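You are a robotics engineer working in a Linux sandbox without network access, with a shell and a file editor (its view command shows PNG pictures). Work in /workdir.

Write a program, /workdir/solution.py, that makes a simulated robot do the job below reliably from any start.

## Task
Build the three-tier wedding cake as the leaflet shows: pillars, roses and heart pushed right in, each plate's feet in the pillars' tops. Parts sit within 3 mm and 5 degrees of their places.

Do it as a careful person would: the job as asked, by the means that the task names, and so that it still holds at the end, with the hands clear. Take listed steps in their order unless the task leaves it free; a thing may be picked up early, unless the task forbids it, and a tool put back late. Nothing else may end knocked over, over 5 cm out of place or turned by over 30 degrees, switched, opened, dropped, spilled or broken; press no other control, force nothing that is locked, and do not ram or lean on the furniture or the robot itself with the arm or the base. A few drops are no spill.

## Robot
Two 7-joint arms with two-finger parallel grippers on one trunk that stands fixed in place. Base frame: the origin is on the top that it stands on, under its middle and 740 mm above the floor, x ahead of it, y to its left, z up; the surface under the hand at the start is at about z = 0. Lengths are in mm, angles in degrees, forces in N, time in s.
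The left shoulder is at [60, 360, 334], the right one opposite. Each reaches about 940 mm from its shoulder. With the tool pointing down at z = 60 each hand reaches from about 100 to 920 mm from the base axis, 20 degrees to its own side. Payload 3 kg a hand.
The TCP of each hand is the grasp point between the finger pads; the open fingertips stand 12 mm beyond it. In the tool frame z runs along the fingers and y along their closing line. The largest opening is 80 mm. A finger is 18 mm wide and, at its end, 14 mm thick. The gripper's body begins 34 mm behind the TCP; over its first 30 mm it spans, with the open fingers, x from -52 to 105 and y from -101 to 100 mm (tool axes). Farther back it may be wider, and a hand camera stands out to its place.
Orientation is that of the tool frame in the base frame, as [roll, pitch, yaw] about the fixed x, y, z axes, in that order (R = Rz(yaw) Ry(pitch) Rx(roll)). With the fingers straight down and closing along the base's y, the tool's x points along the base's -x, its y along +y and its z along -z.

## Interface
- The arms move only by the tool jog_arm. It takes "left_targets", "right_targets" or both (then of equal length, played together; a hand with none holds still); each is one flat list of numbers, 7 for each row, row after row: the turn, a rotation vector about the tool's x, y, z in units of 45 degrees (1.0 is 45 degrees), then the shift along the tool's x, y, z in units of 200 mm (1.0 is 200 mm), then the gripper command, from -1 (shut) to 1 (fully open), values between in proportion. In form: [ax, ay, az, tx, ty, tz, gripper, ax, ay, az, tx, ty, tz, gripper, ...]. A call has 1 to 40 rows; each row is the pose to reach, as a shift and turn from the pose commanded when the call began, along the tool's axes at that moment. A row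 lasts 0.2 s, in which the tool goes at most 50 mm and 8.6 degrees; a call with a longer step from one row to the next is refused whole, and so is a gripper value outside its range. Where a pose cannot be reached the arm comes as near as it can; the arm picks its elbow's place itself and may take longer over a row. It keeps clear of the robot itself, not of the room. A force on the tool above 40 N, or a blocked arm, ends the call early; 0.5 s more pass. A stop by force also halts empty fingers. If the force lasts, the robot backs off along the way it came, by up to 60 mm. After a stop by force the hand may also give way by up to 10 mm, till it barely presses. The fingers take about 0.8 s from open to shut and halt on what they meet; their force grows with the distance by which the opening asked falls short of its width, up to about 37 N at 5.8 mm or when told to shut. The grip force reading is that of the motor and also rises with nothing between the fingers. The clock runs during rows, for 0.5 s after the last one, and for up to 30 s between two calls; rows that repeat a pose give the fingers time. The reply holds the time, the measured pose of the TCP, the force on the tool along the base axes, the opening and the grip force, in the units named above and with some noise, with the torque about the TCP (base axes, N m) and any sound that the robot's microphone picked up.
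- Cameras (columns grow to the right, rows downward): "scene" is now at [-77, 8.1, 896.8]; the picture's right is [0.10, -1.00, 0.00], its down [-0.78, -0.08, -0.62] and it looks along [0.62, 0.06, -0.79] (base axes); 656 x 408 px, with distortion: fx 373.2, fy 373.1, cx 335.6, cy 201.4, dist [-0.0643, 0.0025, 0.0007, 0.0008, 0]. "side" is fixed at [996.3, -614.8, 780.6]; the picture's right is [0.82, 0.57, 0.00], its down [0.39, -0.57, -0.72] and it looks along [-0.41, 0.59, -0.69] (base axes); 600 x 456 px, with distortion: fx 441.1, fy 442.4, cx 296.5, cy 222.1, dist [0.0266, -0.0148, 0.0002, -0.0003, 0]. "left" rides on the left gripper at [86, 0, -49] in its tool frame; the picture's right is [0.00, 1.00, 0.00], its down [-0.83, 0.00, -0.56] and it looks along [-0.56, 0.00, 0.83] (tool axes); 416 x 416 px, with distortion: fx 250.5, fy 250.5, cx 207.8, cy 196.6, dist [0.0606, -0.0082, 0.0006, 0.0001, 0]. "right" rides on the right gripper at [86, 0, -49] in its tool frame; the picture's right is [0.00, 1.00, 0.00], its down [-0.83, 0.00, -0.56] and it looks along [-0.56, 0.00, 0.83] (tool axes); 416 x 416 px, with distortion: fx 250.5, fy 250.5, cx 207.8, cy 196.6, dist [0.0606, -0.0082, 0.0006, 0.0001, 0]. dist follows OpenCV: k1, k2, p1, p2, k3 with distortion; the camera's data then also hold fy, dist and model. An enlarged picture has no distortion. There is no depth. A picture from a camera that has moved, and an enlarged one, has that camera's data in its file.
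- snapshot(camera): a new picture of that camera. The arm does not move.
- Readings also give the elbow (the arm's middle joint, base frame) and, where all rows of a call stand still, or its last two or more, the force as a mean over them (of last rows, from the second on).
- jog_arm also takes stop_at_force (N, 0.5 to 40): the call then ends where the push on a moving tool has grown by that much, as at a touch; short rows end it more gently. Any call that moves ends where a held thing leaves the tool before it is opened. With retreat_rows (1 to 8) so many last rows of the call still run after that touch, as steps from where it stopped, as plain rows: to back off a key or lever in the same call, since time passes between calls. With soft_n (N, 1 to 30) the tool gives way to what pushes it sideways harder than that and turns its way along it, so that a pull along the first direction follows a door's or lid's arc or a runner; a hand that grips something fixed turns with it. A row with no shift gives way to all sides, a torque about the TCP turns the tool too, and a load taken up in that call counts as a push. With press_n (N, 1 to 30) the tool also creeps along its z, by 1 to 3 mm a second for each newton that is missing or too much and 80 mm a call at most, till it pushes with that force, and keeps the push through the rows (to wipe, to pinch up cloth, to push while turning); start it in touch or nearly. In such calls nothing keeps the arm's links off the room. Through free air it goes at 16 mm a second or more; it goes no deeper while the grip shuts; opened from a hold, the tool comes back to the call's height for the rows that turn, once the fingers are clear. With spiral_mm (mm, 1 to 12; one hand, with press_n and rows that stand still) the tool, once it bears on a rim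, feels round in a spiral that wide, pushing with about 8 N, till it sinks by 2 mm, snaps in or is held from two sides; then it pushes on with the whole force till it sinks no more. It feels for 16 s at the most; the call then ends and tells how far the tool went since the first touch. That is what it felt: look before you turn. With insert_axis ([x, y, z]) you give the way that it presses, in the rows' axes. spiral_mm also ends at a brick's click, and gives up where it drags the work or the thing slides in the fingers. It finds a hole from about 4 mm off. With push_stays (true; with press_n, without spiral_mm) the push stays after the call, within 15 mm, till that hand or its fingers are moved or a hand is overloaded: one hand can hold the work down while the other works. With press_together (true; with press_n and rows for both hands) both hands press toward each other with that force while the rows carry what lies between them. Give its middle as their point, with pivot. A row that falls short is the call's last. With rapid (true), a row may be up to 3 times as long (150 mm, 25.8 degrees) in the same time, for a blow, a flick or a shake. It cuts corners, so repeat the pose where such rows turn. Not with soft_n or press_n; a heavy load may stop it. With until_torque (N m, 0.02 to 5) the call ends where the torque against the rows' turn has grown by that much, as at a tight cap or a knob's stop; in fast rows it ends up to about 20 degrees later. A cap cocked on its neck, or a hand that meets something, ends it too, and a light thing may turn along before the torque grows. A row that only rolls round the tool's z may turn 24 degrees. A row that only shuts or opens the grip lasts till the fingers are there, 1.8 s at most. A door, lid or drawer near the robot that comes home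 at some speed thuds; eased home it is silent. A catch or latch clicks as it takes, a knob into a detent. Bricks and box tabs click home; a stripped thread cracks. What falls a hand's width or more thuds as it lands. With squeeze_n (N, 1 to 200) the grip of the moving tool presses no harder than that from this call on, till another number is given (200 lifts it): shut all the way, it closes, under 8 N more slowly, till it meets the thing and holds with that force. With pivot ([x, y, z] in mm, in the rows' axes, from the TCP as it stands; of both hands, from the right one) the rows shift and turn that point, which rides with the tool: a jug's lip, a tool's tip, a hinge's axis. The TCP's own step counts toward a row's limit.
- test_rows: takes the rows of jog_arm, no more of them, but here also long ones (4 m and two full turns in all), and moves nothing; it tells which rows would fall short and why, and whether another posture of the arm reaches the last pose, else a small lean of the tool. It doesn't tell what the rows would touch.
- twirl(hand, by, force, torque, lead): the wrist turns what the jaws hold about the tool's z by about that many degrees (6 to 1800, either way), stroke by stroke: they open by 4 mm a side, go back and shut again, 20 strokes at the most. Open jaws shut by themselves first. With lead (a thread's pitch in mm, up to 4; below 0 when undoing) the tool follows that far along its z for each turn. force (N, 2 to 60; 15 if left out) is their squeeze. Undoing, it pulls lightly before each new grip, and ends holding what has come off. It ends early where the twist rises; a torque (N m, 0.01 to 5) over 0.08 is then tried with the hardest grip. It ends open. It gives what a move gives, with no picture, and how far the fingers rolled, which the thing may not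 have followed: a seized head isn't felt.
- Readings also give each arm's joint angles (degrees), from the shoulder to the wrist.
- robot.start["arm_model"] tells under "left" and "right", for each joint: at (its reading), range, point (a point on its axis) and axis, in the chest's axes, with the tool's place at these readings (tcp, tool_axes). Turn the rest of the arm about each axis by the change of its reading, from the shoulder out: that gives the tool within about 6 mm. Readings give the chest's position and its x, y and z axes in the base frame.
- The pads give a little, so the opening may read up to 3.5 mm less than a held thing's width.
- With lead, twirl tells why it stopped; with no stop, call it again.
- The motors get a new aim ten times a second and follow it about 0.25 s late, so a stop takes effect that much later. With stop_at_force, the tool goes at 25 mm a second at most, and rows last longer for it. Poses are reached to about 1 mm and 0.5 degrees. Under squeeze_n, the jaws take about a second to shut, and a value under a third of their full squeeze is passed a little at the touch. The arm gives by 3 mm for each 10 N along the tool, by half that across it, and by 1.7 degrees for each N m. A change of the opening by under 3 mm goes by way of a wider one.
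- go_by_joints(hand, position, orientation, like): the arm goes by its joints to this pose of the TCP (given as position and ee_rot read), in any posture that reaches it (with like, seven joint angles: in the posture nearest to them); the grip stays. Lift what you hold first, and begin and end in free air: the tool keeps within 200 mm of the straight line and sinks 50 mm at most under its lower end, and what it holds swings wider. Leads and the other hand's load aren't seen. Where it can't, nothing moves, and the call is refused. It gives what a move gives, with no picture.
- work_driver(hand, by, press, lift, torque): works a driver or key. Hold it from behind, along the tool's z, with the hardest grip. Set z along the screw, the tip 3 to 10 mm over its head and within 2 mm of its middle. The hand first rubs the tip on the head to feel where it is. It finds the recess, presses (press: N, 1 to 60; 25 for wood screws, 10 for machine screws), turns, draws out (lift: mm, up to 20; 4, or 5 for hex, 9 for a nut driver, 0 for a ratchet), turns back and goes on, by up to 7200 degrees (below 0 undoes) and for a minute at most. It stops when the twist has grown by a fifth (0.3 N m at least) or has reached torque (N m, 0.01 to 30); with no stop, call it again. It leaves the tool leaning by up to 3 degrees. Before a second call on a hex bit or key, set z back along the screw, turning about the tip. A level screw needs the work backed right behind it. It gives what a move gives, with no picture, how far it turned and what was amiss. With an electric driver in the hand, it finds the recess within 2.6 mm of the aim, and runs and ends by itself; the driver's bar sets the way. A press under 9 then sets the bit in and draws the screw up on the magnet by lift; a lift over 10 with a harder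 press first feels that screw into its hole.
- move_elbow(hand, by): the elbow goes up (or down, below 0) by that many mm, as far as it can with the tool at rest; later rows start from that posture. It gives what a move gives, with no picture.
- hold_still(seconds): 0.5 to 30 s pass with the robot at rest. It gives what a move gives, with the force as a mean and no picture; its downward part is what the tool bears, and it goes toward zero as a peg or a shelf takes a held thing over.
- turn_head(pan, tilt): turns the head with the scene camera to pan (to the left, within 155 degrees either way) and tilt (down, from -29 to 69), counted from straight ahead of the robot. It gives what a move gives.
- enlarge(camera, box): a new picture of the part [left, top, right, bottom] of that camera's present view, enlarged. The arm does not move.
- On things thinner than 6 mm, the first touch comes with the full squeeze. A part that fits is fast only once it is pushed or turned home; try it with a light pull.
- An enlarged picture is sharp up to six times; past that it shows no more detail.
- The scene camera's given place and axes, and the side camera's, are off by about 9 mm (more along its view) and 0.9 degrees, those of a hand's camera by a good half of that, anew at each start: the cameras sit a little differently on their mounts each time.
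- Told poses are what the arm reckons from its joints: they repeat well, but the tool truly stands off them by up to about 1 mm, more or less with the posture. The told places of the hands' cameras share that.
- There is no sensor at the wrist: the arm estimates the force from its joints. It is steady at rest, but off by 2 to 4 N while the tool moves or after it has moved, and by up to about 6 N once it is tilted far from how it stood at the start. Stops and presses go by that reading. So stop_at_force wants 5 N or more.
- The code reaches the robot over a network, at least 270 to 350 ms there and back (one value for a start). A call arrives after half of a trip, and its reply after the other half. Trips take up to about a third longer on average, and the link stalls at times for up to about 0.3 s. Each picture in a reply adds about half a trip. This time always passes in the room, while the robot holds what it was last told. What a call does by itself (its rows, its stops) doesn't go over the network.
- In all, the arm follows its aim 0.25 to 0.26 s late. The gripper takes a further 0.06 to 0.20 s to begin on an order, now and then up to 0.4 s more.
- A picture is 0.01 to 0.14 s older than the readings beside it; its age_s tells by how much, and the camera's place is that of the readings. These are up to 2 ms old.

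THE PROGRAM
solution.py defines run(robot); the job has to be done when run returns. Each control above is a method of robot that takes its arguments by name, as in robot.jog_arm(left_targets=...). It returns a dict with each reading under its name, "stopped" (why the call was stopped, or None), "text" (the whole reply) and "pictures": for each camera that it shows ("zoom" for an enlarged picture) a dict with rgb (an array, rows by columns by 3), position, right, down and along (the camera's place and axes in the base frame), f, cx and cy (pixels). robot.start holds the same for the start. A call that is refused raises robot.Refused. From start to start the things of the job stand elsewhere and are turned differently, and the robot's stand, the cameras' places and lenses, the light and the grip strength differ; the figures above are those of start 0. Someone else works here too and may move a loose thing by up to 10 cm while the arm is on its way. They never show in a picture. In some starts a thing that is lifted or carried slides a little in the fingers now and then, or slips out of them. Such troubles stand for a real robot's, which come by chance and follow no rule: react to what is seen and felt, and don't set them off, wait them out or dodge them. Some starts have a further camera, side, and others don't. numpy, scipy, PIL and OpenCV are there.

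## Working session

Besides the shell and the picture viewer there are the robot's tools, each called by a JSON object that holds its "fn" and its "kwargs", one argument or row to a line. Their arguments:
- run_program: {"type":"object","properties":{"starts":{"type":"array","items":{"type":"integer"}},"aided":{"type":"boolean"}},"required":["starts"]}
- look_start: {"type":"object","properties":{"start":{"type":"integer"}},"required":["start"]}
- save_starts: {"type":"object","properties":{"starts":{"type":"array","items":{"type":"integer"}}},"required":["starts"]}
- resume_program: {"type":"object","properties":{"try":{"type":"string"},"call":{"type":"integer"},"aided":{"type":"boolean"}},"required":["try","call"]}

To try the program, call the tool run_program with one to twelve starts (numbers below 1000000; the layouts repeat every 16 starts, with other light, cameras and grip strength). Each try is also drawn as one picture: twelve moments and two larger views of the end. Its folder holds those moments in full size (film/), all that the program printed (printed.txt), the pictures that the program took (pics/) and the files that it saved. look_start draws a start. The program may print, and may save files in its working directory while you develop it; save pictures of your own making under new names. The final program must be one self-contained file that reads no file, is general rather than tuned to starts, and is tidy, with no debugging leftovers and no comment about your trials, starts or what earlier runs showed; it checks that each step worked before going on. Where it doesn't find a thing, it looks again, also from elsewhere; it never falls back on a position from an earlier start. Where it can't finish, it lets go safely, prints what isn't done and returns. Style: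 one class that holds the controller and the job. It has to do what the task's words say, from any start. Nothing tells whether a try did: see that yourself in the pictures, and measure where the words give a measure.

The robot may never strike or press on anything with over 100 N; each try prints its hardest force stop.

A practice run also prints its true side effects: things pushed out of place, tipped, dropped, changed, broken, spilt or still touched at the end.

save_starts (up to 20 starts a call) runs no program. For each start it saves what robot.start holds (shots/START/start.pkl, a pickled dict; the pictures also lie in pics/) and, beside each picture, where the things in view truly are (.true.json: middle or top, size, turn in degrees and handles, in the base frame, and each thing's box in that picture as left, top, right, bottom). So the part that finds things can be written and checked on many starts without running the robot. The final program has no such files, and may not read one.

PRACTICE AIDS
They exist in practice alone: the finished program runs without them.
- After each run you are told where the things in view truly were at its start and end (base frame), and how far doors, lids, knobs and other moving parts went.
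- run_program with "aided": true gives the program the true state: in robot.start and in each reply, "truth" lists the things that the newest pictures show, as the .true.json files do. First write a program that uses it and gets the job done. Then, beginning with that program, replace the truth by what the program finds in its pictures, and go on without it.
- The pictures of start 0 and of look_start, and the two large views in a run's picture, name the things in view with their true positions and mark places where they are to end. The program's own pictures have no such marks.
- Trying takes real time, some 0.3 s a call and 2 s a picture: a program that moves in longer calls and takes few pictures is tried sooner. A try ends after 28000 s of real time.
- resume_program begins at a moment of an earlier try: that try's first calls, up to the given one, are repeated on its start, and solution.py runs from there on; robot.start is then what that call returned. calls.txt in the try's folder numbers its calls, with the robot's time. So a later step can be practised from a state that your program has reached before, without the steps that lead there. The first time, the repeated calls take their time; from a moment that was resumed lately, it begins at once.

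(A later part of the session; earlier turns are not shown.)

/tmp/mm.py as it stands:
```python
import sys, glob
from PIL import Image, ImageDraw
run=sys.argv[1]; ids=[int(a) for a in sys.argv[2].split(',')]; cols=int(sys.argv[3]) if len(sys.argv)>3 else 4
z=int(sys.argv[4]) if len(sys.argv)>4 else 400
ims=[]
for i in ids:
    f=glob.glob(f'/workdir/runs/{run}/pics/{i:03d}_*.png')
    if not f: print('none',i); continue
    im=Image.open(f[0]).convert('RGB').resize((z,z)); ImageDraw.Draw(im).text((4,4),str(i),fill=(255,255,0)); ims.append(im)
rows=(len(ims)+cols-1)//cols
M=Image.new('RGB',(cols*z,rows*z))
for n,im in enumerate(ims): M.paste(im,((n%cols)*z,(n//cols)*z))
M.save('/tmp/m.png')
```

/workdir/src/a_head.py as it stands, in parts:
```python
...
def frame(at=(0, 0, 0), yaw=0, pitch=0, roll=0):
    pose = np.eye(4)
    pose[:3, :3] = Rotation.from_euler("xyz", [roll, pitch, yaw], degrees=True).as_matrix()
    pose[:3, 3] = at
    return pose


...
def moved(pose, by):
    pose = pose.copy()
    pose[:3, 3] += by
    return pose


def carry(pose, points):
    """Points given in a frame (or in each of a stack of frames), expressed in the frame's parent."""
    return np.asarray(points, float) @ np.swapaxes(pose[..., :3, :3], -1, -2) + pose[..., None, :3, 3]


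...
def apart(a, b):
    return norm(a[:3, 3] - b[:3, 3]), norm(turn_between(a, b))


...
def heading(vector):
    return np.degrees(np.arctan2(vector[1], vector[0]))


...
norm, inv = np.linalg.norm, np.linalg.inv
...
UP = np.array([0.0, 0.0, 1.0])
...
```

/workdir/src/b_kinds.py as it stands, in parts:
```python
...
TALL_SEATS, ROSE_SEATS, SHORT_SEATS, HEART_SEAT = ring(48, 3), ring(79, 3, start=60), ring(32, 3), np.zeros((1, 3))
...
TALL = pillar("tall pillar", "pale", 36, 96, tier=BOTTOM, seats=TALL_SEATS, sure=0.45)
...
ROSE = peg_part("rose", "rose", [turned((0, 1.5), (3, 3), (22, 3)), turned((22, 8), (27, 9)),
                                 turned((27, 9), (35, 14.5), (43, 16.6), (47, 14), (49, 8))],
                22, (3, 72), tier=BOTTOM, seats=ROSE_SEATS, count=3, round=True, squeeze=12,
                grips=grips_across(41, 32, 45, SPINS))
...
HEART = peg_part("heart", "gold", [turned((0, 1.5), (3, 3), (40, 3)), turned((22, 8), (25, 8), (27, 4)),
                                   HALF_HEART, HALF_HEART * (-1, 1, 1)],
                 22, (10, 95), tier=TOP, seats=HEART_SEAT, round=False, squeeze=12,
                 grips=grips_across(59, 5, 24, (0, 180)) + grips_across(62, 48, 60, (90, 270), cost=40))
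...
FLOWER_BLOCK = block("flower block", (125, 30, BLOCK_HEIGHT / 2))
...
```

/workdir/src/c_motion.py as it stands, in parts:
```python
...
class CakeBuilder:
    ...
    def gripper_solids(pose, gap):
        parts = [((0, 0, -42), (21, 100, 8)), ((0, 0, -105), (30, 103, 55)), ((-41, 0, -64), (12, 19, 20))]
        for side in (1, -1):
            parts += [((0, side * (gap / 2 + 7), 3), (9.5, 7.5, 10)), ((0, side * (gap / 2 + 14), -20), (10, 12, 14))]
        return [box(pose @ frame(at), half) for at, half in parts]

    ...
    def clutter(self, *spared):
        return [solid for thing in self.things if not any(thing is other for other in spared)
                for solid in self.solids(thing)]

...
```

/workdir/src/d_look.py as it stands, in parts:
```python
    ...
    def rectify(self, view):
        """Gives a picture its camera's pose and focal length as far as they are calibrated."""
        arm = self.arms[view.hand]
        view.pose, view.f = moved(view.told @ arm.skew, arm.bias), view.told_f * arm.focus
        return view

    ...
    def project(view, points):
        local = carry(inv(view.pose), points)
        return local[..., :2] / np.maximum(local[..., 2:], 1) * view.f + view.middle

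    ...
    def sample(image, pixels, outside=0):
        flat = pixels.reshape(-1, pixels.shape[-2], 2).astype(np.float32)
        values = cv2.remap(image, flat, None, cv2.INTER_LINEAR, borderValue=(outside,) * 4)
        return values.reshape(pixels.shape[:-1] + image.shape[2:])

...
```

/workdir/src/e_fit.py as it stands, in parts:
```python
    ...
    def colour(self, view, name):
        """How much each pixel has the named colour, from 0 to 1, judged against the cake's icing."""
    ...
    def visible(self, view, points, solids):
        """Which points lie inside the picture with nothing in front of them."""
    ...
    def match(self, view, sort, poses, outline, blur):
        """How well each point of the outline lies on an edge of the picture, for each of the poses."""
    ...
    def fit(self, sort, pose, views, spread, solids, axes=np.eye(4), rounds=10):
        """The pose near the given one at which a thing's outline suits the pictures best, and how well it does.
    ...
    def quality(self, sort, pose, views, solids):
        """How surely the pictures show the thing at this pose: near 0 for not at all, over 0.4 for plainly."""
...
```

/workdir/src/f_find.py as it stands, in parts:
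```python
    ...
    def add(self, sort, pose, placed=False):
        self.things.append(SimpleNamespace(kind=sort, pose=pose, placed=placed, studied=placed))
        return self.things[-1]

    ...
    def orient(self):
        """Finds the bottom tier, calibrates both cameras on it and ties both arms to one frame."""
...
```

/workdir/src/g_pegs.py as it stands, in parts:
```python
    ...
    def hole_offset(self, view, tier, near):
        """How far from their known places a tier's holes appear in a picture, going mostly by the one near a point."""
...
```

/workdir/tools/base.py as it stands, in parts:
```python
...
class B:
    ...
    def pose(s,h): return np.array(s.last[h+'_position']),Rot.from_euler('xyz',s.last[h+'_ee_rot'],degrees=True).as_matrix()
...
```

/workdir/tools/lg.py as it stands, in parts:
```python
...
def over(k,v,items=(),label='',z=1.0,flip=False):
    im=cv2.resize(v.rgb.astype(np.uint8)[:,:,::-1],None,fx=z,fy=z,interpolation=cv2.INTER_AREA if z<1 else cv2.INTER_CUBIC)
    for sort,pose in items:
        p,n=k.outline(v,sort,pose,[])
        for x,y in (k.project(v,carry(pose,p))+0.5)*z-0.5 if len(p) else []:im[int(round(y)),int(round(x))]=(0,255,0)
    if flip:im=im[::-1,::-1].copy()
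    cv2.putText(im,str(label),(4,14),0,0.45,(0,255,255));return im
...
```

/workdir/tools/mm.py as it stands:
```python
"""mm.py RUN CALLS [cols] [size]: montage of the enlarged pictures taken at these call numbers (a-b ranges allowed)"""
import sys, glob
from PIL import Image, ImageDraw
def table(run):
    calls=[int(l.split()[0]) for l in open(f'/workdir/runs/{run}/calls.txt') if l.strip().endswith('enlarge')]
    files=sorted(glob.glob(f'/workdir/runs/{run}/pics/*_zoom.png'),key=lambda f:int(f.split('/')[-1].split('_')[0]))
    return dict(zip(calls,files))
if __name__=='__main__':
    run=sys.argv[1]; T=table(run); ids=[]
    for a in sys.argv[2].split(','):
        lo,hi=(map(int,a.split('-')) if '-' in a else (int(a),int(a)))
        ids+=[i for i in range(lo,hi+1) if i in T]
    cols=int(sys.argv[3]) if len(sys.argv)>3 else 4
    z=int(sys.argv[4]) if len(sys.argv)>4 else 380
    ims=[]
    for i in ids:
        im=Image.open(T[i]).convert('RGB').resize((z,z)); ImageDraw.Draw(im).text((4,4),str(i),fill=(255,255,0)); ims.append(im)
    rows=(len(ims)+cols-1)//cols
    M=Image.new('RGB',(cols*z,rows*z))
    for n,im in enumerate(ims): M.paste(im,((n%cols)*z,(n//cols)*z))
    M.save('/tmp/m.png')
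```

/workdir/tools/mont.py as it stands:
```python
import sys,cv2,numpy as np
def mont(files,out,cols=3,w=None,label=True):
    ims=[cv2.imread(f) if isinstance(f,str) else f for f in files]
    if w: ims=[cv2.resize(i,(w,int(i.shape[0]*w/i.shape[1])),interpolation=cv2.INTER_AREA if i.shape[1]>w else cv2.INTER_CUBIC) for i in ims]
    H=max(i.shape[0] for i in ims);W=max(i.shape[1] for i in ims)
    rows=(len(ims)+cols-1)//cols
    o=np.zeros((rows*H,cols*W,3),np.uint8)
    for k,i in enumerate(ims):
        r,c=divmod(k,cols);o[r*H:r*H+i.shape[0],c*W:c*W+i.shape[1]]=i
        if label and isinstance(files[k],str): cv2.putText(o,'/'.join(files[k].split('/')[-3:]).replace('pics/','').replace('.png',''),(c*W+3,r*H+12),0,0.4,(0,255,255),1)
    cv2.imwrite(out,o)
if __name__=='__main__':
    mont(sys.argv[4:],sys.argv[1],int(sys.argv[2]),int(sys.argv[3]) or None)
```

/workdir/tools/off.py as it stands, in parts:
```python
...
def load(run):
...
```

View /tmp/m.png

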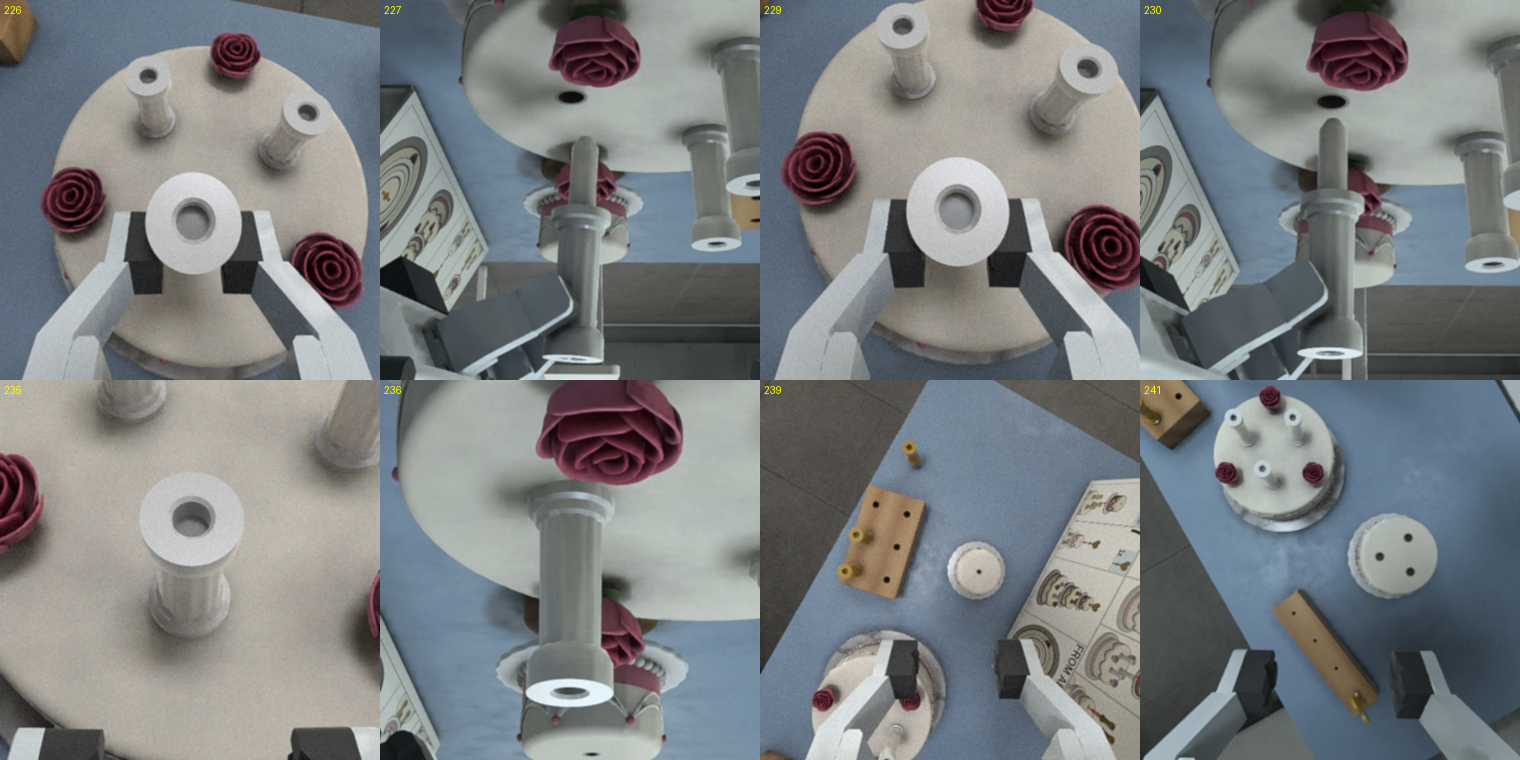

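```bash
cd /workdir && cat $(ls runs/027_start5012/pics/*_zoom.json | head -1); echo; cat runs/027_start5012/pics/000_left.json; echo; cat tools/lg.py; cat tools/dev.py; ls shots | head -30
```

```text
{"position": [630.5, -189.9, 480.0], "right": [0.8675, 0.4975, 0.0002], "down": [0.4974, -0.8675, -0.0038], "along": [-0.0018, 0.0034, -1.0], "f": 259.4, "cx": 207.7, "cy": 197.4, "age_s": 0.038}
{"position": [525.3, 230.3, 399.9], "right": [0.0013, 1.0, 0.0003], "down": [0.8269, -0.0012, 0.5623], "along": [0.5623, -0.0005, -0.8269], "f": 250.5, "cx": 207.8, "cy": 196.6, "fy": 250.5, "dist": [0.0606, -0.0082, 0.0006, 0.0001, 0], "model": "radial", "age_s": 0.038}
"""dev logs: from lg import *; k,L=opn('015_start6')"""
from off import *
SORT={s.name:s for s in KINDS}
def opn(run):
    d=glob.glob(f'/workdir/runs/{run}*')[0] if '_' not in run else f'/workdir/runs/{run}'
    L=pickle.load(open(d+'/log.pkl','rb'));n=int(d.split('start')[1])%16
    k=CakeBuilder(SimpleNamespace(start=pickle.load(open(f'/workdir/shots/{n}/start.pkl','rb'))))
    for h in HANDS:vars(k.arms[h]).update(vars(L['arms'][h]))
    for v in L['views']:v.rgb=cv2.imdecode(v.rgb,1).astype(np.float32);v.maps={}
    return k,L
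def state(k,v):
    k.things=[]
    for n,p,pl in v.things:k.add(SORT[n],p,pl)
def over(k,v,items=(),label='',z=1.0,flip=False):
    im=cv2.resize(v.rgb.astype(np.uint8)[:,:,::-1],None,fx=z,fy=z,interpolation=cv2.INTER_AREA if z<1 else cv2.INTER_CUBIC)
    for sort,pose in items:
        p,n=k.outline(v,sort,pose,[])
        for x,y in (k.project(v,carry(pose,p))+0.5)*z-0.5 if len(p) else []:im[int(round(y)),int(round(x))]=(0,255,0)
    if flip:im=im[::-1,::-1].copy()
    cv2.putText(im,str(label),(4,14),0,0.45,(0,255,255));return im
def pics(k,L,ids,z=0.75,cols=4,flip=True):mont([over(k,L['views'][i],(),i,z,flip) for i in ids],'/tmp/m.png',cols)
def fits(k,L,ids,z=1.0,cols=4):
    ims=[]
    for i in ids:
        f=L['fits'][i]
        for j,vp in zip(f['views'],f['vp']):
            v=L['views'][j];v.pose=vp;ims.append(over(k,v,[(SORT[f['sort']],f['pose'])],'f%d v%d q%.2f'%(i,j,f['q']),z,True))
    mont(ims,'/tmp/m.png',cols)


# ---- development logging only
import pickle,time,traceback,sys,resource,base64,copy
np.set_printoptions(suppress=True,linewidth=220,precision=2)
def run(robot):
    if 'RESUME' in globals():
        S=pickle.loads(base64.b64decode(RESUME));CakeBuilder.describe_arm=lambda s,h:S['arms'][h]
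    k=CakeBuilder(robot)
    if 'RESUME' in globals():
        for nm,p,pl in S['things']:k.add([s for s in KINDS if s.name==nm][0],p,pl).studied=True
        for h,a in k.arms.items():a.aim=S['aims'][h] if S['aims'] else k.tool(h);a.gap=min(80,round(k.gap(h)));a.load=None
        for v in S['overviews']:v.rgb=cv2.imdecode(v.rgb,1).astype(np.float32);v.maps={}
        k.overviews=dict(enumerate(S['overviews']));k.fixtures=S['fixtures'];k.orient=lambda:None
    log=dict(views=[],fits=[],events=[]);t0=time.time();out=open('trace.txt','w')
    def say(*a):
        out.write('%.0f/%.0f #%d '%(k.reading['time_s'],time.time()-t0,n[0])+' '.join('%.2f'%x if isinstance(x,(float,np.floating)) else str(x) for x in a)+'\n');out.flush()
    n=[0];last=[None];k.say=say
    def P(p):return '%s t%.1f y%.1f'%(p[:3,3].round(1),tilt(p),heading(p[:3,0]) if tilt(p)<45 or tilt(p)>135 else heading(p[:3,2]))
    def wrapm(name,after=None,before=None):
        f=getattr(k,name)
        def g(*a,**kw):
            if before:before(*a,**kw)
            r=f(*a,**kw)
            if after:after(r,*a,**kw)
            return r
        setattr(k,name,g)
    def idx(v):return getattr(v,'n',-1)
    def dump():
        for v in log['views']:k.rectify(v)
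        arms={h:SimpleNamespace(**{**vars(a),'load':None}) for h,a in k.arms.items()}
        pickle.dump(dict(log,arms=arms,things=[(t.kind.name,t.pose,t.placed) for t in k.things]),open('log.pkl','wb'))
    def a_call(r,c,**kw):
        n[0]+=1
        if c=='enlarge':
            last[0]=r.get('truth');return
        if c=='hold_still':return
        if c=='test_rows':say('  test_rows',{a:b for a,b in r.items() if a!='pictures'});return
        for h in HANDS:
            if h+'_targets' in kw or kw.get('hand')==h:
                say('  .',c[:3],h[0],len(kw.get(h+'_targets',[]))//7,P(k.tool(h)),'lag',np.array(apart(k.tool(h),k.arms[h].aim)),'F',np.array(r[h+'_wrist_force']).round(1),'gap',r[h+'_finger_gap'],r[h+'_finger_force'],('STOP '+r['stopped'][:200]) if r['stopped'] else '')
        if 'sound' in r['text'].lower():say('   SOUND',[l for l in r['text'].split('\n') if 'sound' in l.lower()])
    wrapm('call',a_call)
    def a_photo(v,*a,**kw):
        v.stack=[f.name for f in traceback.extract_stack() if f.name not in('g','a_photo','run','<listcomp>')][-4:];v.tools={h:k.tool(h) for h in HANDS};v.things=[(t.kind.name,t.pose.copy(),t.placed) for t in k.things];v.call=n[0];v.truth=k.truth=last[0];v.n=len(log['views']);v.aims={h:a.aim for h,a in k.arms.items()};v.fixtures=list(k.fixtures);v.over=[idx(w) for w in k.overviews.values()];w=copy.copy(v);w.maps={};w.rgb=cv2.imencode('.png',v.rgb.astype(np.uint8))[1];log['views'].append(w);v.n%25==0 and dump();say('  photo',len(log['views'])-1,v.hand,v.stack[-3:])
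    wrapm('photo',a_photo)
    def a_fit(r,sort,pose,views,spread,*a,**kw):
        who=[f.name for f in traceback.extract_stack() if f.name not in('g','a_fit','<listcomp>')][-1]
        if who=='search':return
        log['fits'].append(dict(who=who,sort=sort.name,start=pose,pose=r[0],q=r[1],views=[idx(v) for v in views],spread=spread,vp=[v.pose.copy() for v in views]))
        if who!='take_stock' or len(log['views'])-1==idx(views[0]) and views[0].f>260:say(' fit',len(log['fits'])-1,who,sort.name,log['fits'][-1]['views'],'q',r[1],P(r[0]),'d',(r[0]-pose)[:3,3].round(1),'a%.1f'%apart(r[0],pose)[1])
    wrapm('fit',a_fit)
    wrapm('add',lambda r,*a,**kw:say('ADD',r.kind.name,P(r.pose),'placed' if r.placed else ''))
    wrapm('hole_offset',lambda r,v,*a:say(' offset',v.hand,r))
    wrapm('measure',lambda r,t,v:say(' measure',v.hand,None if r is None else P(t.pose@r[0])))
    wrapm('find_cake',lambda r:say('CAKE',P(k.having(BOTTOM)[0].pose)))
    wrapm('drag',before=lambda p,w:say('DRAG',P(p.pose),w))
    wrapm('stroke',lambda r,*a:say(' stroke',r and (r[0],P(r[1].path[2]),round(r[1].room))))
    wrapm('best_cradle',lambda r,t,*a:say('CRADLE',r and [(o.lean,o.spin,int(wrap(o.side+heading(t.pose[:3,0]))),round(o.room)) for o in r.values()]))
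    wrapm('sag',lambda r,h,p:say(' sag',h,'/'.join('%.1f'%x for x in r),[(t['centre'],t['tilt']) for t in k.truth or [] if 'middle' in t['name']]))
    wrapm('feet_show',lambda r,*a:say(' feet',float(r)))
    wrapm('locate',lambda r,t,*a:say(' located',P(t.pose)))
    wrapm('calibrate',lambda r,h,t:say('CAL',h,P(r),k.arms[h].skew[:3,3],k.arms[h].focus))
    wrapm('take',before=lambda h,t,o:say('TAKE',h,t.kind.name,P(t.pose),getattr(o.grip,'family',''),'slope',o.slope,'room',o.room))
    wrapm('post_lookout',lambda r,*a:say(' eyes',r),lambda h,w,*a:say('WORK',h,P(w.path[1]),'room',w.room))
    wrapm('set_down',before=lambda h:say('SET DOWN',h))
    wrapm('park',before=lambda h,**kw:say(' park',h))
    wrapm('recover',before=lambda:say('RECOVER'))
    init=Setback.__init__
    Setback.__init__=lambda s,*a:(init(s,*a),say('SETBACK',*a))[0]
    try:
        DEV(k) if 'DEV' in globals() else k.build()
    except Exception:
        traceback.print_exc(file=sys.stdout)
    finally:
        dump();say('END','MB',resource.getrusage(resource.RUSAGE_SELF).ru_maxrss//1024,'cpu',time.process_time())
0
1
10
11
12
13
14
15
2
3
4
5
6
7
8
9
```

```bash
cd /workdir && cat > /tmp/st.py <<'E'
import glob,re,collections,numpy as np
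D=collections.defaultdict(list)
for d in sorted(glob.glob('/workdir/runs/02[1-6]_*')):
    try:T=open(d+'/trace.txt').read()
    except: continue
    for m in re.finditer(r' fit (\d+) (\w+) ([a-z ]+) \[([\d, ]+)\] q (-?[\d.]+)',T):
        D[m[2],m[3]].append((float(m[5]),d.split('/')[-1],int(m[1])))
for k,v in sorted(D.items()):
    if k[0] in('take_stock',):continue
    q=np.array(sorted(x[0] for x in v));print(k,len(q),'min5',q[:6],'p25 %.2f med %.2f'%(np.percentile(q,25),np.median(q)),[x[1][:3]+x[1][9:]+':%d'%x[2] for x in sorted(v)[:3]])
E
python3 /tmp/st.py; grep -h ' feet' runs/02[1-6]_*/trace.txt | awk '{printf "%s ",$4} NR%2==0{printf "| "}'
```

```text
('find_cake', 'bottom tier') 3 min5 [0.35 0.39 0.61] p25 0.37 med 0.39 ['025219:98', '025219:99', '025219:36']
('gauge', 'heart') 28 min5 [0.41 0.43 0.43 0.47 0.49 0.53] p25 0.56 med 0.59 ['026316:92', '023215:115', '026316:93']
('gauge', 'rose') 108 min5 [0.45 0.45 0.47 0.47 0.52 0.52] p25 0.58 med 0.61 ['026304:51', '026304:52', '021104:67']
('gauge', 'short pillar') 91 min5 [0.37 0.42 0.43 0.43 0.44 0.44] p25 0.52 med 0.56 ['026319:92', '023212:110', '023221:61']
('gauge', 'tall pillar') 110 min5 [0.17 0.2  0.21 0.22 0.24 0.24] p25 0.30 med 0.34 ['026304:75', '021110:134', '023217:43']
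('gauge', 'top tier') 28 min5 [0.25 0.27 0.27 0.28 0.28 0.28] p25 0.29 med 0.32 ['023219:75', '026304:99', '026318:165']
('insert', 'heart') 14 min5 [0.53 0.54 0.55 0.58 0.62 0.63] p25 0.59 med 0.64 ['023215:116', '026318:171', '026316:94']
('insert', 'rose') 54 min5 [0.48 0.48 0.48 0.49 0.49 0.49] p25 0.51 med 0.54 ['021104:69', '021104:74', '023212:45']
('insert', 'short pillar') 45 min5 [0.51 0.51 0.52 0.53 0.54 0.54] p25 0.58 med 0.61 ['021114:74', '023217:63', '021104:102']
('insert', 'tall pillar') 54 min5 [0.31 0.31 0.32 0.32 0.33 0.34] p25 0.37 med 0.40 ['021110:135', '026319:71', '026314:88']
('locate', 'middle tier') 35 min5 [0.51 0.54 0.56 0.56 0.57 0.58] p25 0.58 med 0.73 ['026316:68', '025219:90', '023217:53']
('locate', 'top tier') 29 min5 [0.64 0.64 0.65 0.67 0.67 0.67] p25 0.67 med 0.85 ['023212:118', '026304:100', '023217:74']
('refit', 'heart') 29 min5 [0.12 0.28 0.33 0.34 0.35 0.38] p25 0.40 med 0.47 ['025219:116', '021104:115', '026318:168']
('refit', 'middle tier') 18 min5 [0.46 0.47 0.47 0.5  0.5  0.51] p25 0.50 med 0.55 ['026316:67', '023217:52', '026304:78']
('refit', 'rose') 109 min5 [0.1  0.48 0.51 0.51 0.52 0.52] p25 0.56 med 0.58 ['025219:0', '026309:61', '021104:61']
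('refit', 'short pillar') 96 min5 [0.47 0.47 0.51 0.55 0.56 0.57] p25 0.65 med 0.67 ['025219:104', '025219:105', '026304:91']
('refit', 'tall pillar') 148 min5 [-0.    0.51  0.62  0.65  0.66  0.68] p25 0.82 med 0.86 ['025219:40', '023212:82', '021122:108']
('refit', 'top tier') 28 min5 [0.75 0.76 0.79 0.79 0.8  0.8 ] p25 0.81 med 0.83 ['023221:65', '023221:66', '021104:110']
('study', 'pillar block') 19 min5 [0.52 0.57 0.6  0.61 0.62 0.62] p25 0.62 med 0.64 ['026318:75', '026304:16', '021104:31']
('study', 'short pillar') 227 min5 [0. 0. 0. 0. 0. 0.] p25 0.35 med 0.58 ['021117:33', '021122:21', '024212:3']
('study', 'tall pillar') 218 min5 [0.03 0.04 0.05 0.05 0.05 0.07] p25 0.34 med 0.71 ['021122:106', '021122:107', '021122:115']
('study', 'top tier') 7 min5 [0.76 0.76 0.76 0.79 0.8  0.8 ] p25 0.76 med 0.79 ['021122:35', '026314:34', '026318:67']
0.63 0.06 | 0.46 0.06 | 0.50 0.02 | 0.53 0.06 | 0.49 0.01 | 0.47 0.06 | 0.58 0.03 | 0.35 0.10 | 0.62 0.09 | 0.21 0.03 | 0.28 0.04 | 0.86 0.02 | 0.31 0.04 | 0.55 0.07 | 
```

```bash
cd /workdir && cat tools/off.py | head -20; cat > tools/fin.py <<'E'
"""final-build runs offline: from fin import *; k,V=final('027_start5012'); V(call,hand) -> view"""
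from lg import *
import json
from mm import table
def final(run,first=None):
    n=int(run.split('start')[1])%16
    k=CakeBuilder(SimpleNamespace(start=pickle.load(open(f'/workdir/shots/{n}/start.pkl','rb'))))
    T=table(run)
    def V(call,hand,gap=60):
        J=json.load(open(T[call].replace('.png','.json')));told=np.eye(4);told[:3]=np.c_[J['right'],J['down'],J['along'],J['position']]
        rgb=cv2.imread(T[call])[:,:,::-1].astype(np.float32)
        tool=moved(told@inv(k.arms[hand].mount),k.arms[hand].bias)
        v=SimpleNamespace(hand=hand,told=told,rgb=rgb,told_f=J['f'],middle=np.array([J['cx'],J['cy']]),maps={},grippers=k.gripper_solids(tool,gap),tool=tool)
        return k.rectify(v)
    calls=iter(T);look=k.look
    k.look=lambda hand,*a,**kw:V(next(calls),hand)
    k.park=lambda *a,**kw:None
    k.orient();k.look=look;k.calls=list(T)
    return k,V
E
cat > /tmp/a1.py <<'E'
from fin import *
k,V=final('027_start5012')
cake=k.things[0];print(cake.pose.round(2),[(a.skew[:3,3].round(1),a.focus,np.exp(a.icing)) for a in k.arms.values()])
for s in ROSE_SEATS:k.add(ROSE,cake.pose@frame(s-22*UP),True)
for s in TALL_SEATS[1:]:k.add(TALL,cake.pose@frame(s-36*UP),True)
seat=cake.pose@frame(TALL_SEATS[0]-36*UP)
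vs=[V(235,'right',33),V(236,'left')]
for v in vs:print(k.hole_offset(v,cake,seat[:3,3]+36*UP),k.quality(TALL,seat,[v],k.clutter()))
for i in range(4):
    p,m=k.fit(TALL,seat,vs,(1,1,4,1,1,0),k.clutter());print(m,apart(p,seat),[k.quality(TALL,p,[v],k.clutter()) for v in vs])
ims=[over(k,v,[(TALL,p)]) for v in vs]+[cv2.cvtColor((k.colour(v,'pale')*255).astype(np.uint8),cv2.COLOR_GRAY2BGR) for v in vs]
mont(ims,'/tmp/m.png',4)
E
PYTHONPATH=$PYTHONPATH:tools python3 /tmp/a1.py
```

```text
"""offline access to logged views"""
import sys,pickle,glob,numpy as np,cv2,time
from types import SimpleNamespace
sys.path.insert(0,'/workdir/tools')
from mont import mont
np.set_printoptions(suppress=True,linewidth=200,precision=2)
src=''.join(open(f).read() for f in sorted(glob.glob('/workdir/src/[a-y]_*.py')))
exec(src)
CakeBuilder.note=lambda s,*a:None
def load(run):
    L=pickle.load(open(f'/workdir/runs/{run}/log.pkl','rb'));n=int(run.split('start')[1])%16
    k=CakeBuilder(SimpleNamespace(start=pickle.load(open(f'/workdir/shots/{n}/start.pkl','rb'))))
    for h in HANDS:vars(k.arms[h]).update(vars(L['arms'][h]))
    for v in L['views']:v.rgb=v.rgb.astype(np.float32);v.maps={}
    for v in L['views']:
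        if not hasattr(v,'grippers'):v.grippers=k.gripper_solids(moved(v.tool,k.arms[v.hand].bias*(v.tag in('survey','leaf','cal'))),80)
    if hasattr(L['arms']['left'],'tint'):
      for h in HANDS:
        c=np.concatenate([k.sample(v.rgb,k.project(v,np.r_[ring(25,24,88),ring(65,24,88,7)]+[615,k.unproject(v,np.array([[208,208.]]),88)[0,1],0])) for v in L['views'] if v.hand==h and v.tag=='cal'])
        k.arms[h].icing=np.log(c[c.max(1)<=min(245,np.median(c.max(1)))]+4).mean(0)
[[ -1.     0.     0.   614.85]
 [ -0.    -1.    -0.    99.96]
 [ -0.     0.     1.    88.  ]
 [  0.     0.     0.     1.  ]] [(array([-0.7, -2.3,  4.7]), np.float64(0.9985519450597017), array([140.76, 145.57, 138.94], dtype=float32)), (array([-3.2, -2.7, -5.2]), np.float64(1.0012350369920233), array([173.59, 168.16, 157.82], dtype=float32))]
None 0.29758915125667096
[6.11 5.59 0.  ] 0.39120030364111225
0.35288955803524974 (np.float64(0.5225838823467746), np.float64(0.28980074674771494)) [0.3043911537180348, 0.40138796235246466]
0.3534172771360903 (np.float64(0.54544619291254), np.float64(0.23894997791218237)) [0.3036831945749654, 0.4031513596972151]
0.35335696762851565 (np.float64(0.5541229327125973), np.float64(0.254520179785844)) [0.30443397620334534, 0.40227995905368596]
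0.35285295113111004 (np.float64(0.5373556200463782), np.float64(0.2773920443159604)) [0.30402684888410175, 0.40167905337811827]
```

View /tmp/m.png

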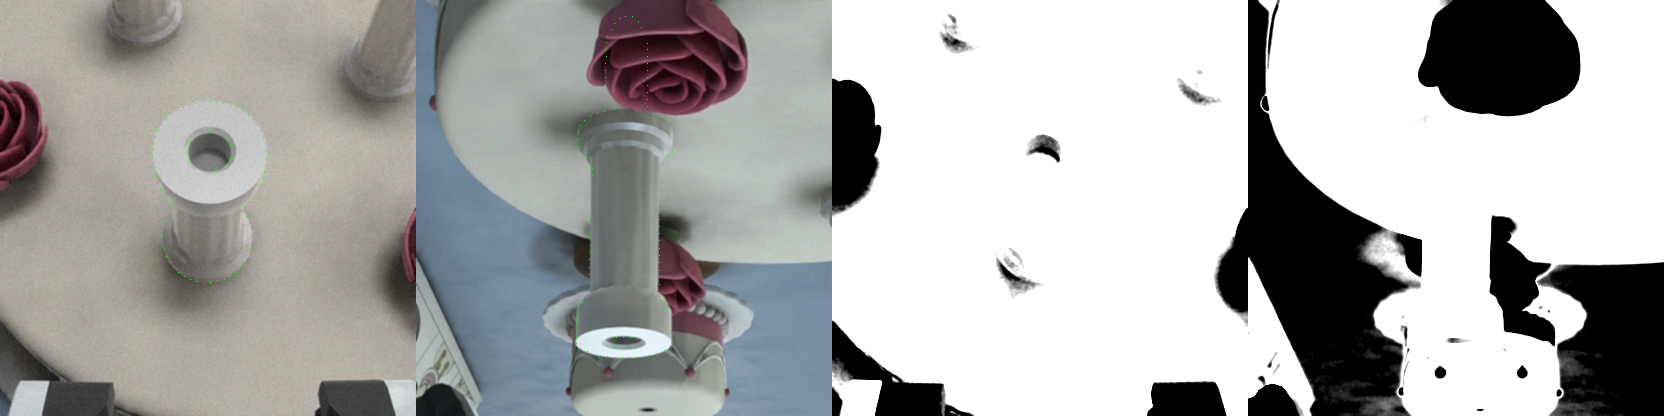

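```bash
cd /workdir && tail -62 runs/027_start1008/calls.txt | awk '{printf "%s:%s ",$1,substr($4,1,3)}'; python3 tools/mm.py 027_start1008 340-378 6 300
```

```text
331:jog 332:jog 333:jog 334:jog 335:jog 336:jog 337:enl 338:enl 339:jog 340:enl 341:enl 342:jog 343:jog 344:jog 345:jog 346:jog 347:enl 348:jog 349:jog 350:enl 351:jog 352:enl 353:jog 354:enl 355:jog 356:jog 357:enl 358:jog 359:enl 360:enl 361:jog 362:enl 363:jog 364:enl 365:jog 366:jog 367:enl 368:jog 369:enl 370:enl 371:jog 372:enl 373:jog 374:enl 375:jog 376:jog 377:jog 378:jog 379:jog 380:jog 381:enl 382:enl 383:jog 384:enl 385:enl 386:jog 387:jog 388:jog 389:enl 390:enl 391:jog 392:jog 
```

View /tmp/m.png

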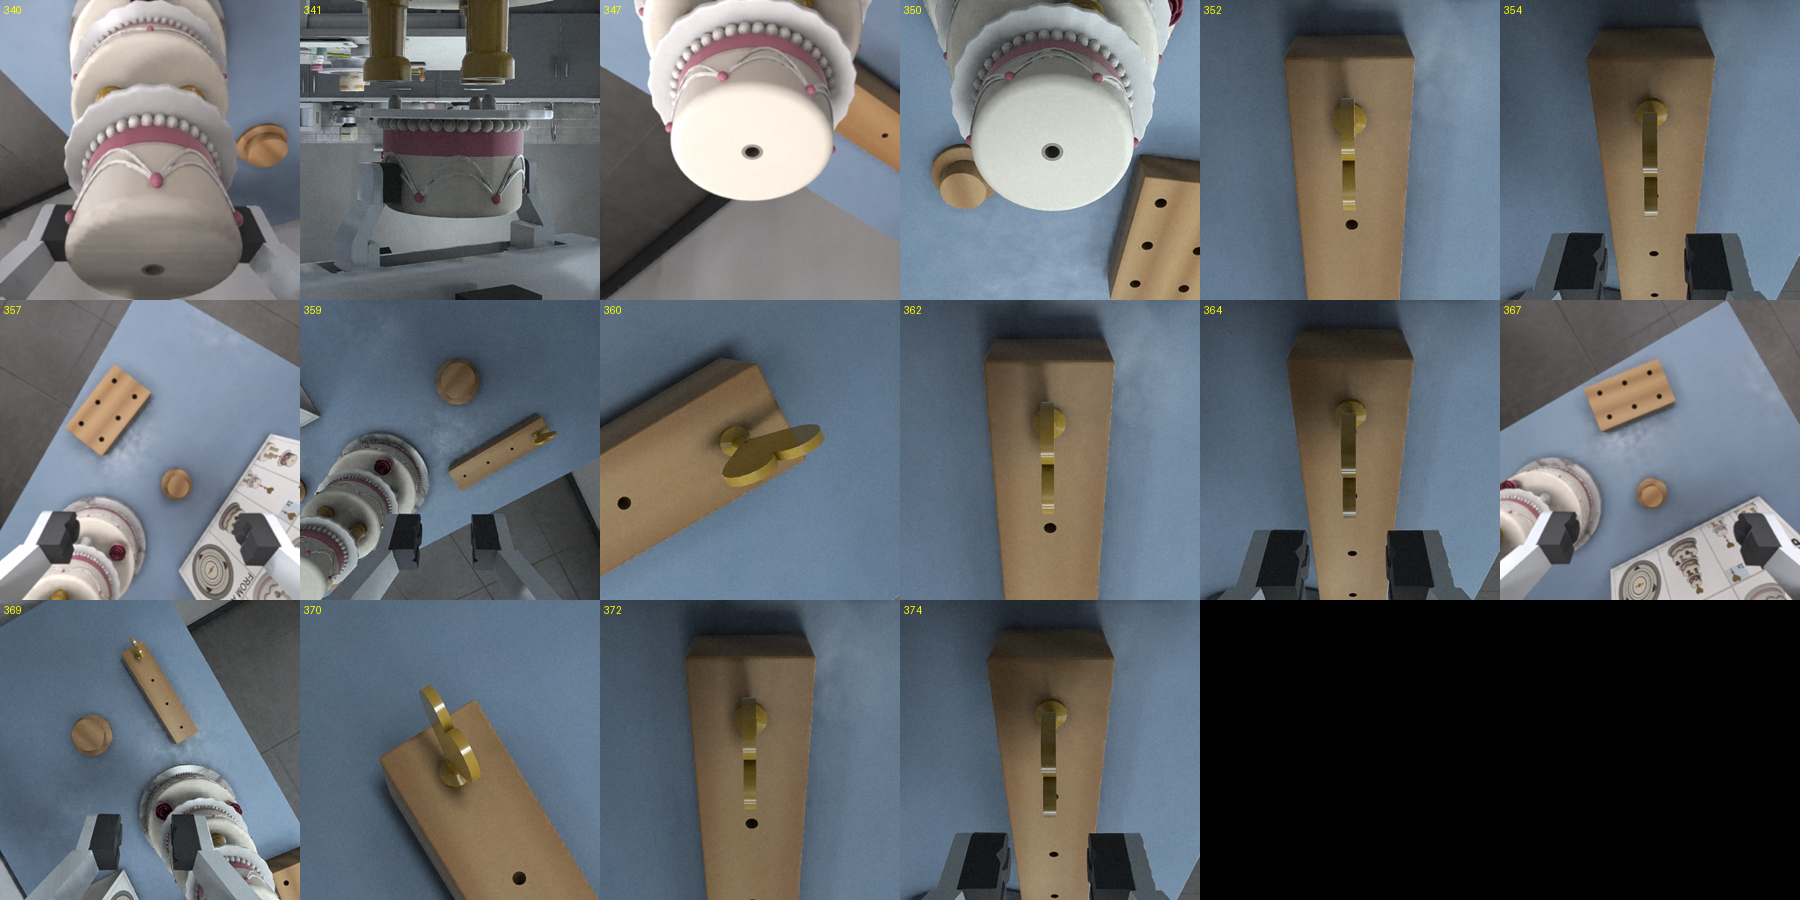

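```bash
cd /workdir && cat > /tmp/a2.py <<'E'
from fin import *
k,V=final('027_start1008')
def parts(k,sort,pose,view,solids):
    outline, core = k.outline(view, sort, pose, solids), carry(pose, sort.core)
    core = core[k.visible(view, core, solids)]
    filled = k.sample(k.colour(view, sort.colour), k.project(view, core)).mean()
    blur = 1.5 if view.f < 2.2 * norm(core[0] - view.pose[:3, 3]) else 3
    scores, normals = k.match(view, sort, pose[None], outline, blur)[0], outline[1]
    pinned = np.linalg.eigvalsh(normals.T * np.maximum(scores, 0.01) @ normals)
    typical = np.sort(scores)[len(scores) // 10:-len(scores) // 4].mean()
    return 'typ %.2f filled %.2f pinned %.2f core %d blur %s'%(typical,filled,pinned[0]/pinned[1],len(core),blur)
k.add(FLOWER_BLOCK,frame((698,391,22),92))
p=frame((695,487,22),92)
p,m=k.fit(HEART,p,[V(360,'left',24)],(3,3,0,0,0,6),k.clutter());print(p[:3,3],heading(p[:3,0]),m)
ims=[];ms=[]
for a,b in((352,354),(362,364),(372,374)):
    vs=[V(a,'left',24),V(b,'left',24)]
    q,m=k.fit(HEART,p,vs[:1],(3,3,0,0,0,0),k.clutter())
    q,m=k.fit(HEART,q,vs,(3,3,1.5,0,0,4),k.clutter());print(q[:3,3],heading(q[:3,0]),m)
    for v in vs:print('  ',k.quality(HEART,q,[v],k.clutter()),parts(k,HEART,q,v,k.clutter()))
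    ims.append(over(k,vs[1],[(HEART,q)]));ms.append(cv2.cvtColor((k.colour(vs[1],'gold')*255).astype(np.uint8),cv2.COLOR_GRAY2BGR))
mont(ims+ms,'/tmp/m.png',3)
E
PYTHONPATH=$PYTHONPATH:tools python3 /tmp/a2.py
```

```text
[696.56 486.41  22.  ] 91.68641942669953 0.7773147895864848
[695.3  484.62  18.53] 91.82256420829839 0.2960574180520543
   0.4490147019319175 typ 0.58 filled 0.88 pinned 0.15 core 50 blur 3
   0.14310013417219117 typ 0.74 filled 0.71 pinned 0.04 core 49 blur 3
[695.49 485.13  18.99] 92.09945459332447 0.27058452098859526
   0.3973124835481573 typ 0.55 filled 0.87 pinned 0.14 core 51 blur 3
   0.14385655842903322 typ 0.70 filled 0.75 pinned 0.04 core 51 blur 3
[695.5  486.22  21.42] 91.55215492585315 0.3883491663345095
   0.45945516758706445 typ 0.57 filled 0.87 pinned 0.16 core 54 blur 3
   0.31724316508195455 typ 0.65 filled 0.71 pinned 0.10 core 54 blur 3
```

View /tmp/m.png

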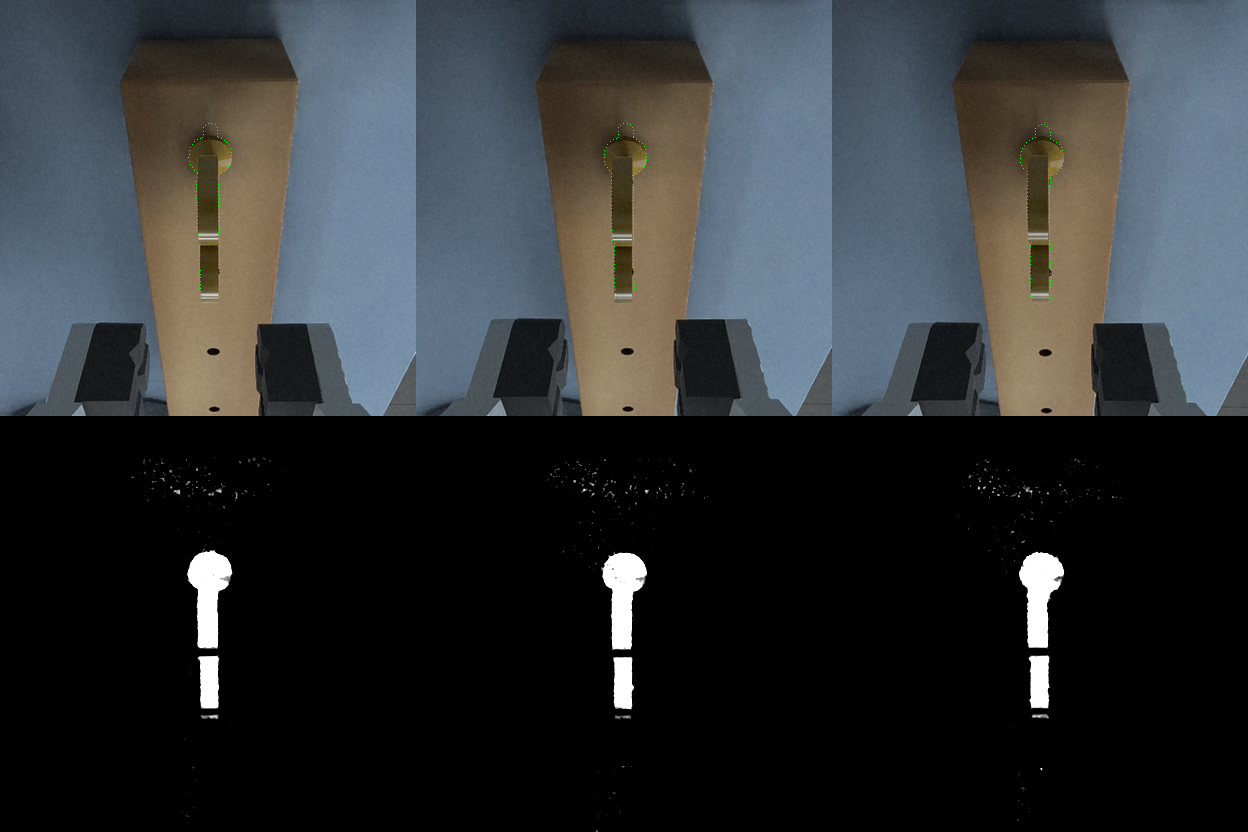

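```bash
cd /workdir && tail -62 runs/027_start2001/calls.txt | awk '{printf "%s:%s ",$1,substr($4,1,3)}'; python3 tools/mm.py 027_start2001 290-325 6 300; cp /tmp/m.png /tmp/m1.png;  python3 tools/mm.py 027_start5012 172-218 6 300
```

```text
288:go_ 289:jog 290:enl 291:jog 292:enl 293:jog 294:enl 295:jog 296:jog 297:jog 298:jog 299:jog 300:jog 301:jog 302:enl 303:enl 304:jog 305:enl 306:enl 307:jog 308:jog 309:jog 310:enl 311:enl 312:jog 313:enl 314:enl 315:jog 316:jog 317:jog 318:jog 319:jog 320:enl 321:jog 322:go_ 323:jog 324:enl 325:jog 326:enl 327:jog 328:enl 329:jog 330:jog 331:jog 332:jog 333:jog 334:go_ 335:jog 336:enl 337:enl 338:jog 339:enl 340:enl 341:jog 342:jog 343:jog 344:enl 345:enl 346:jog 347:go_ 348:jog 349:go_ 
```

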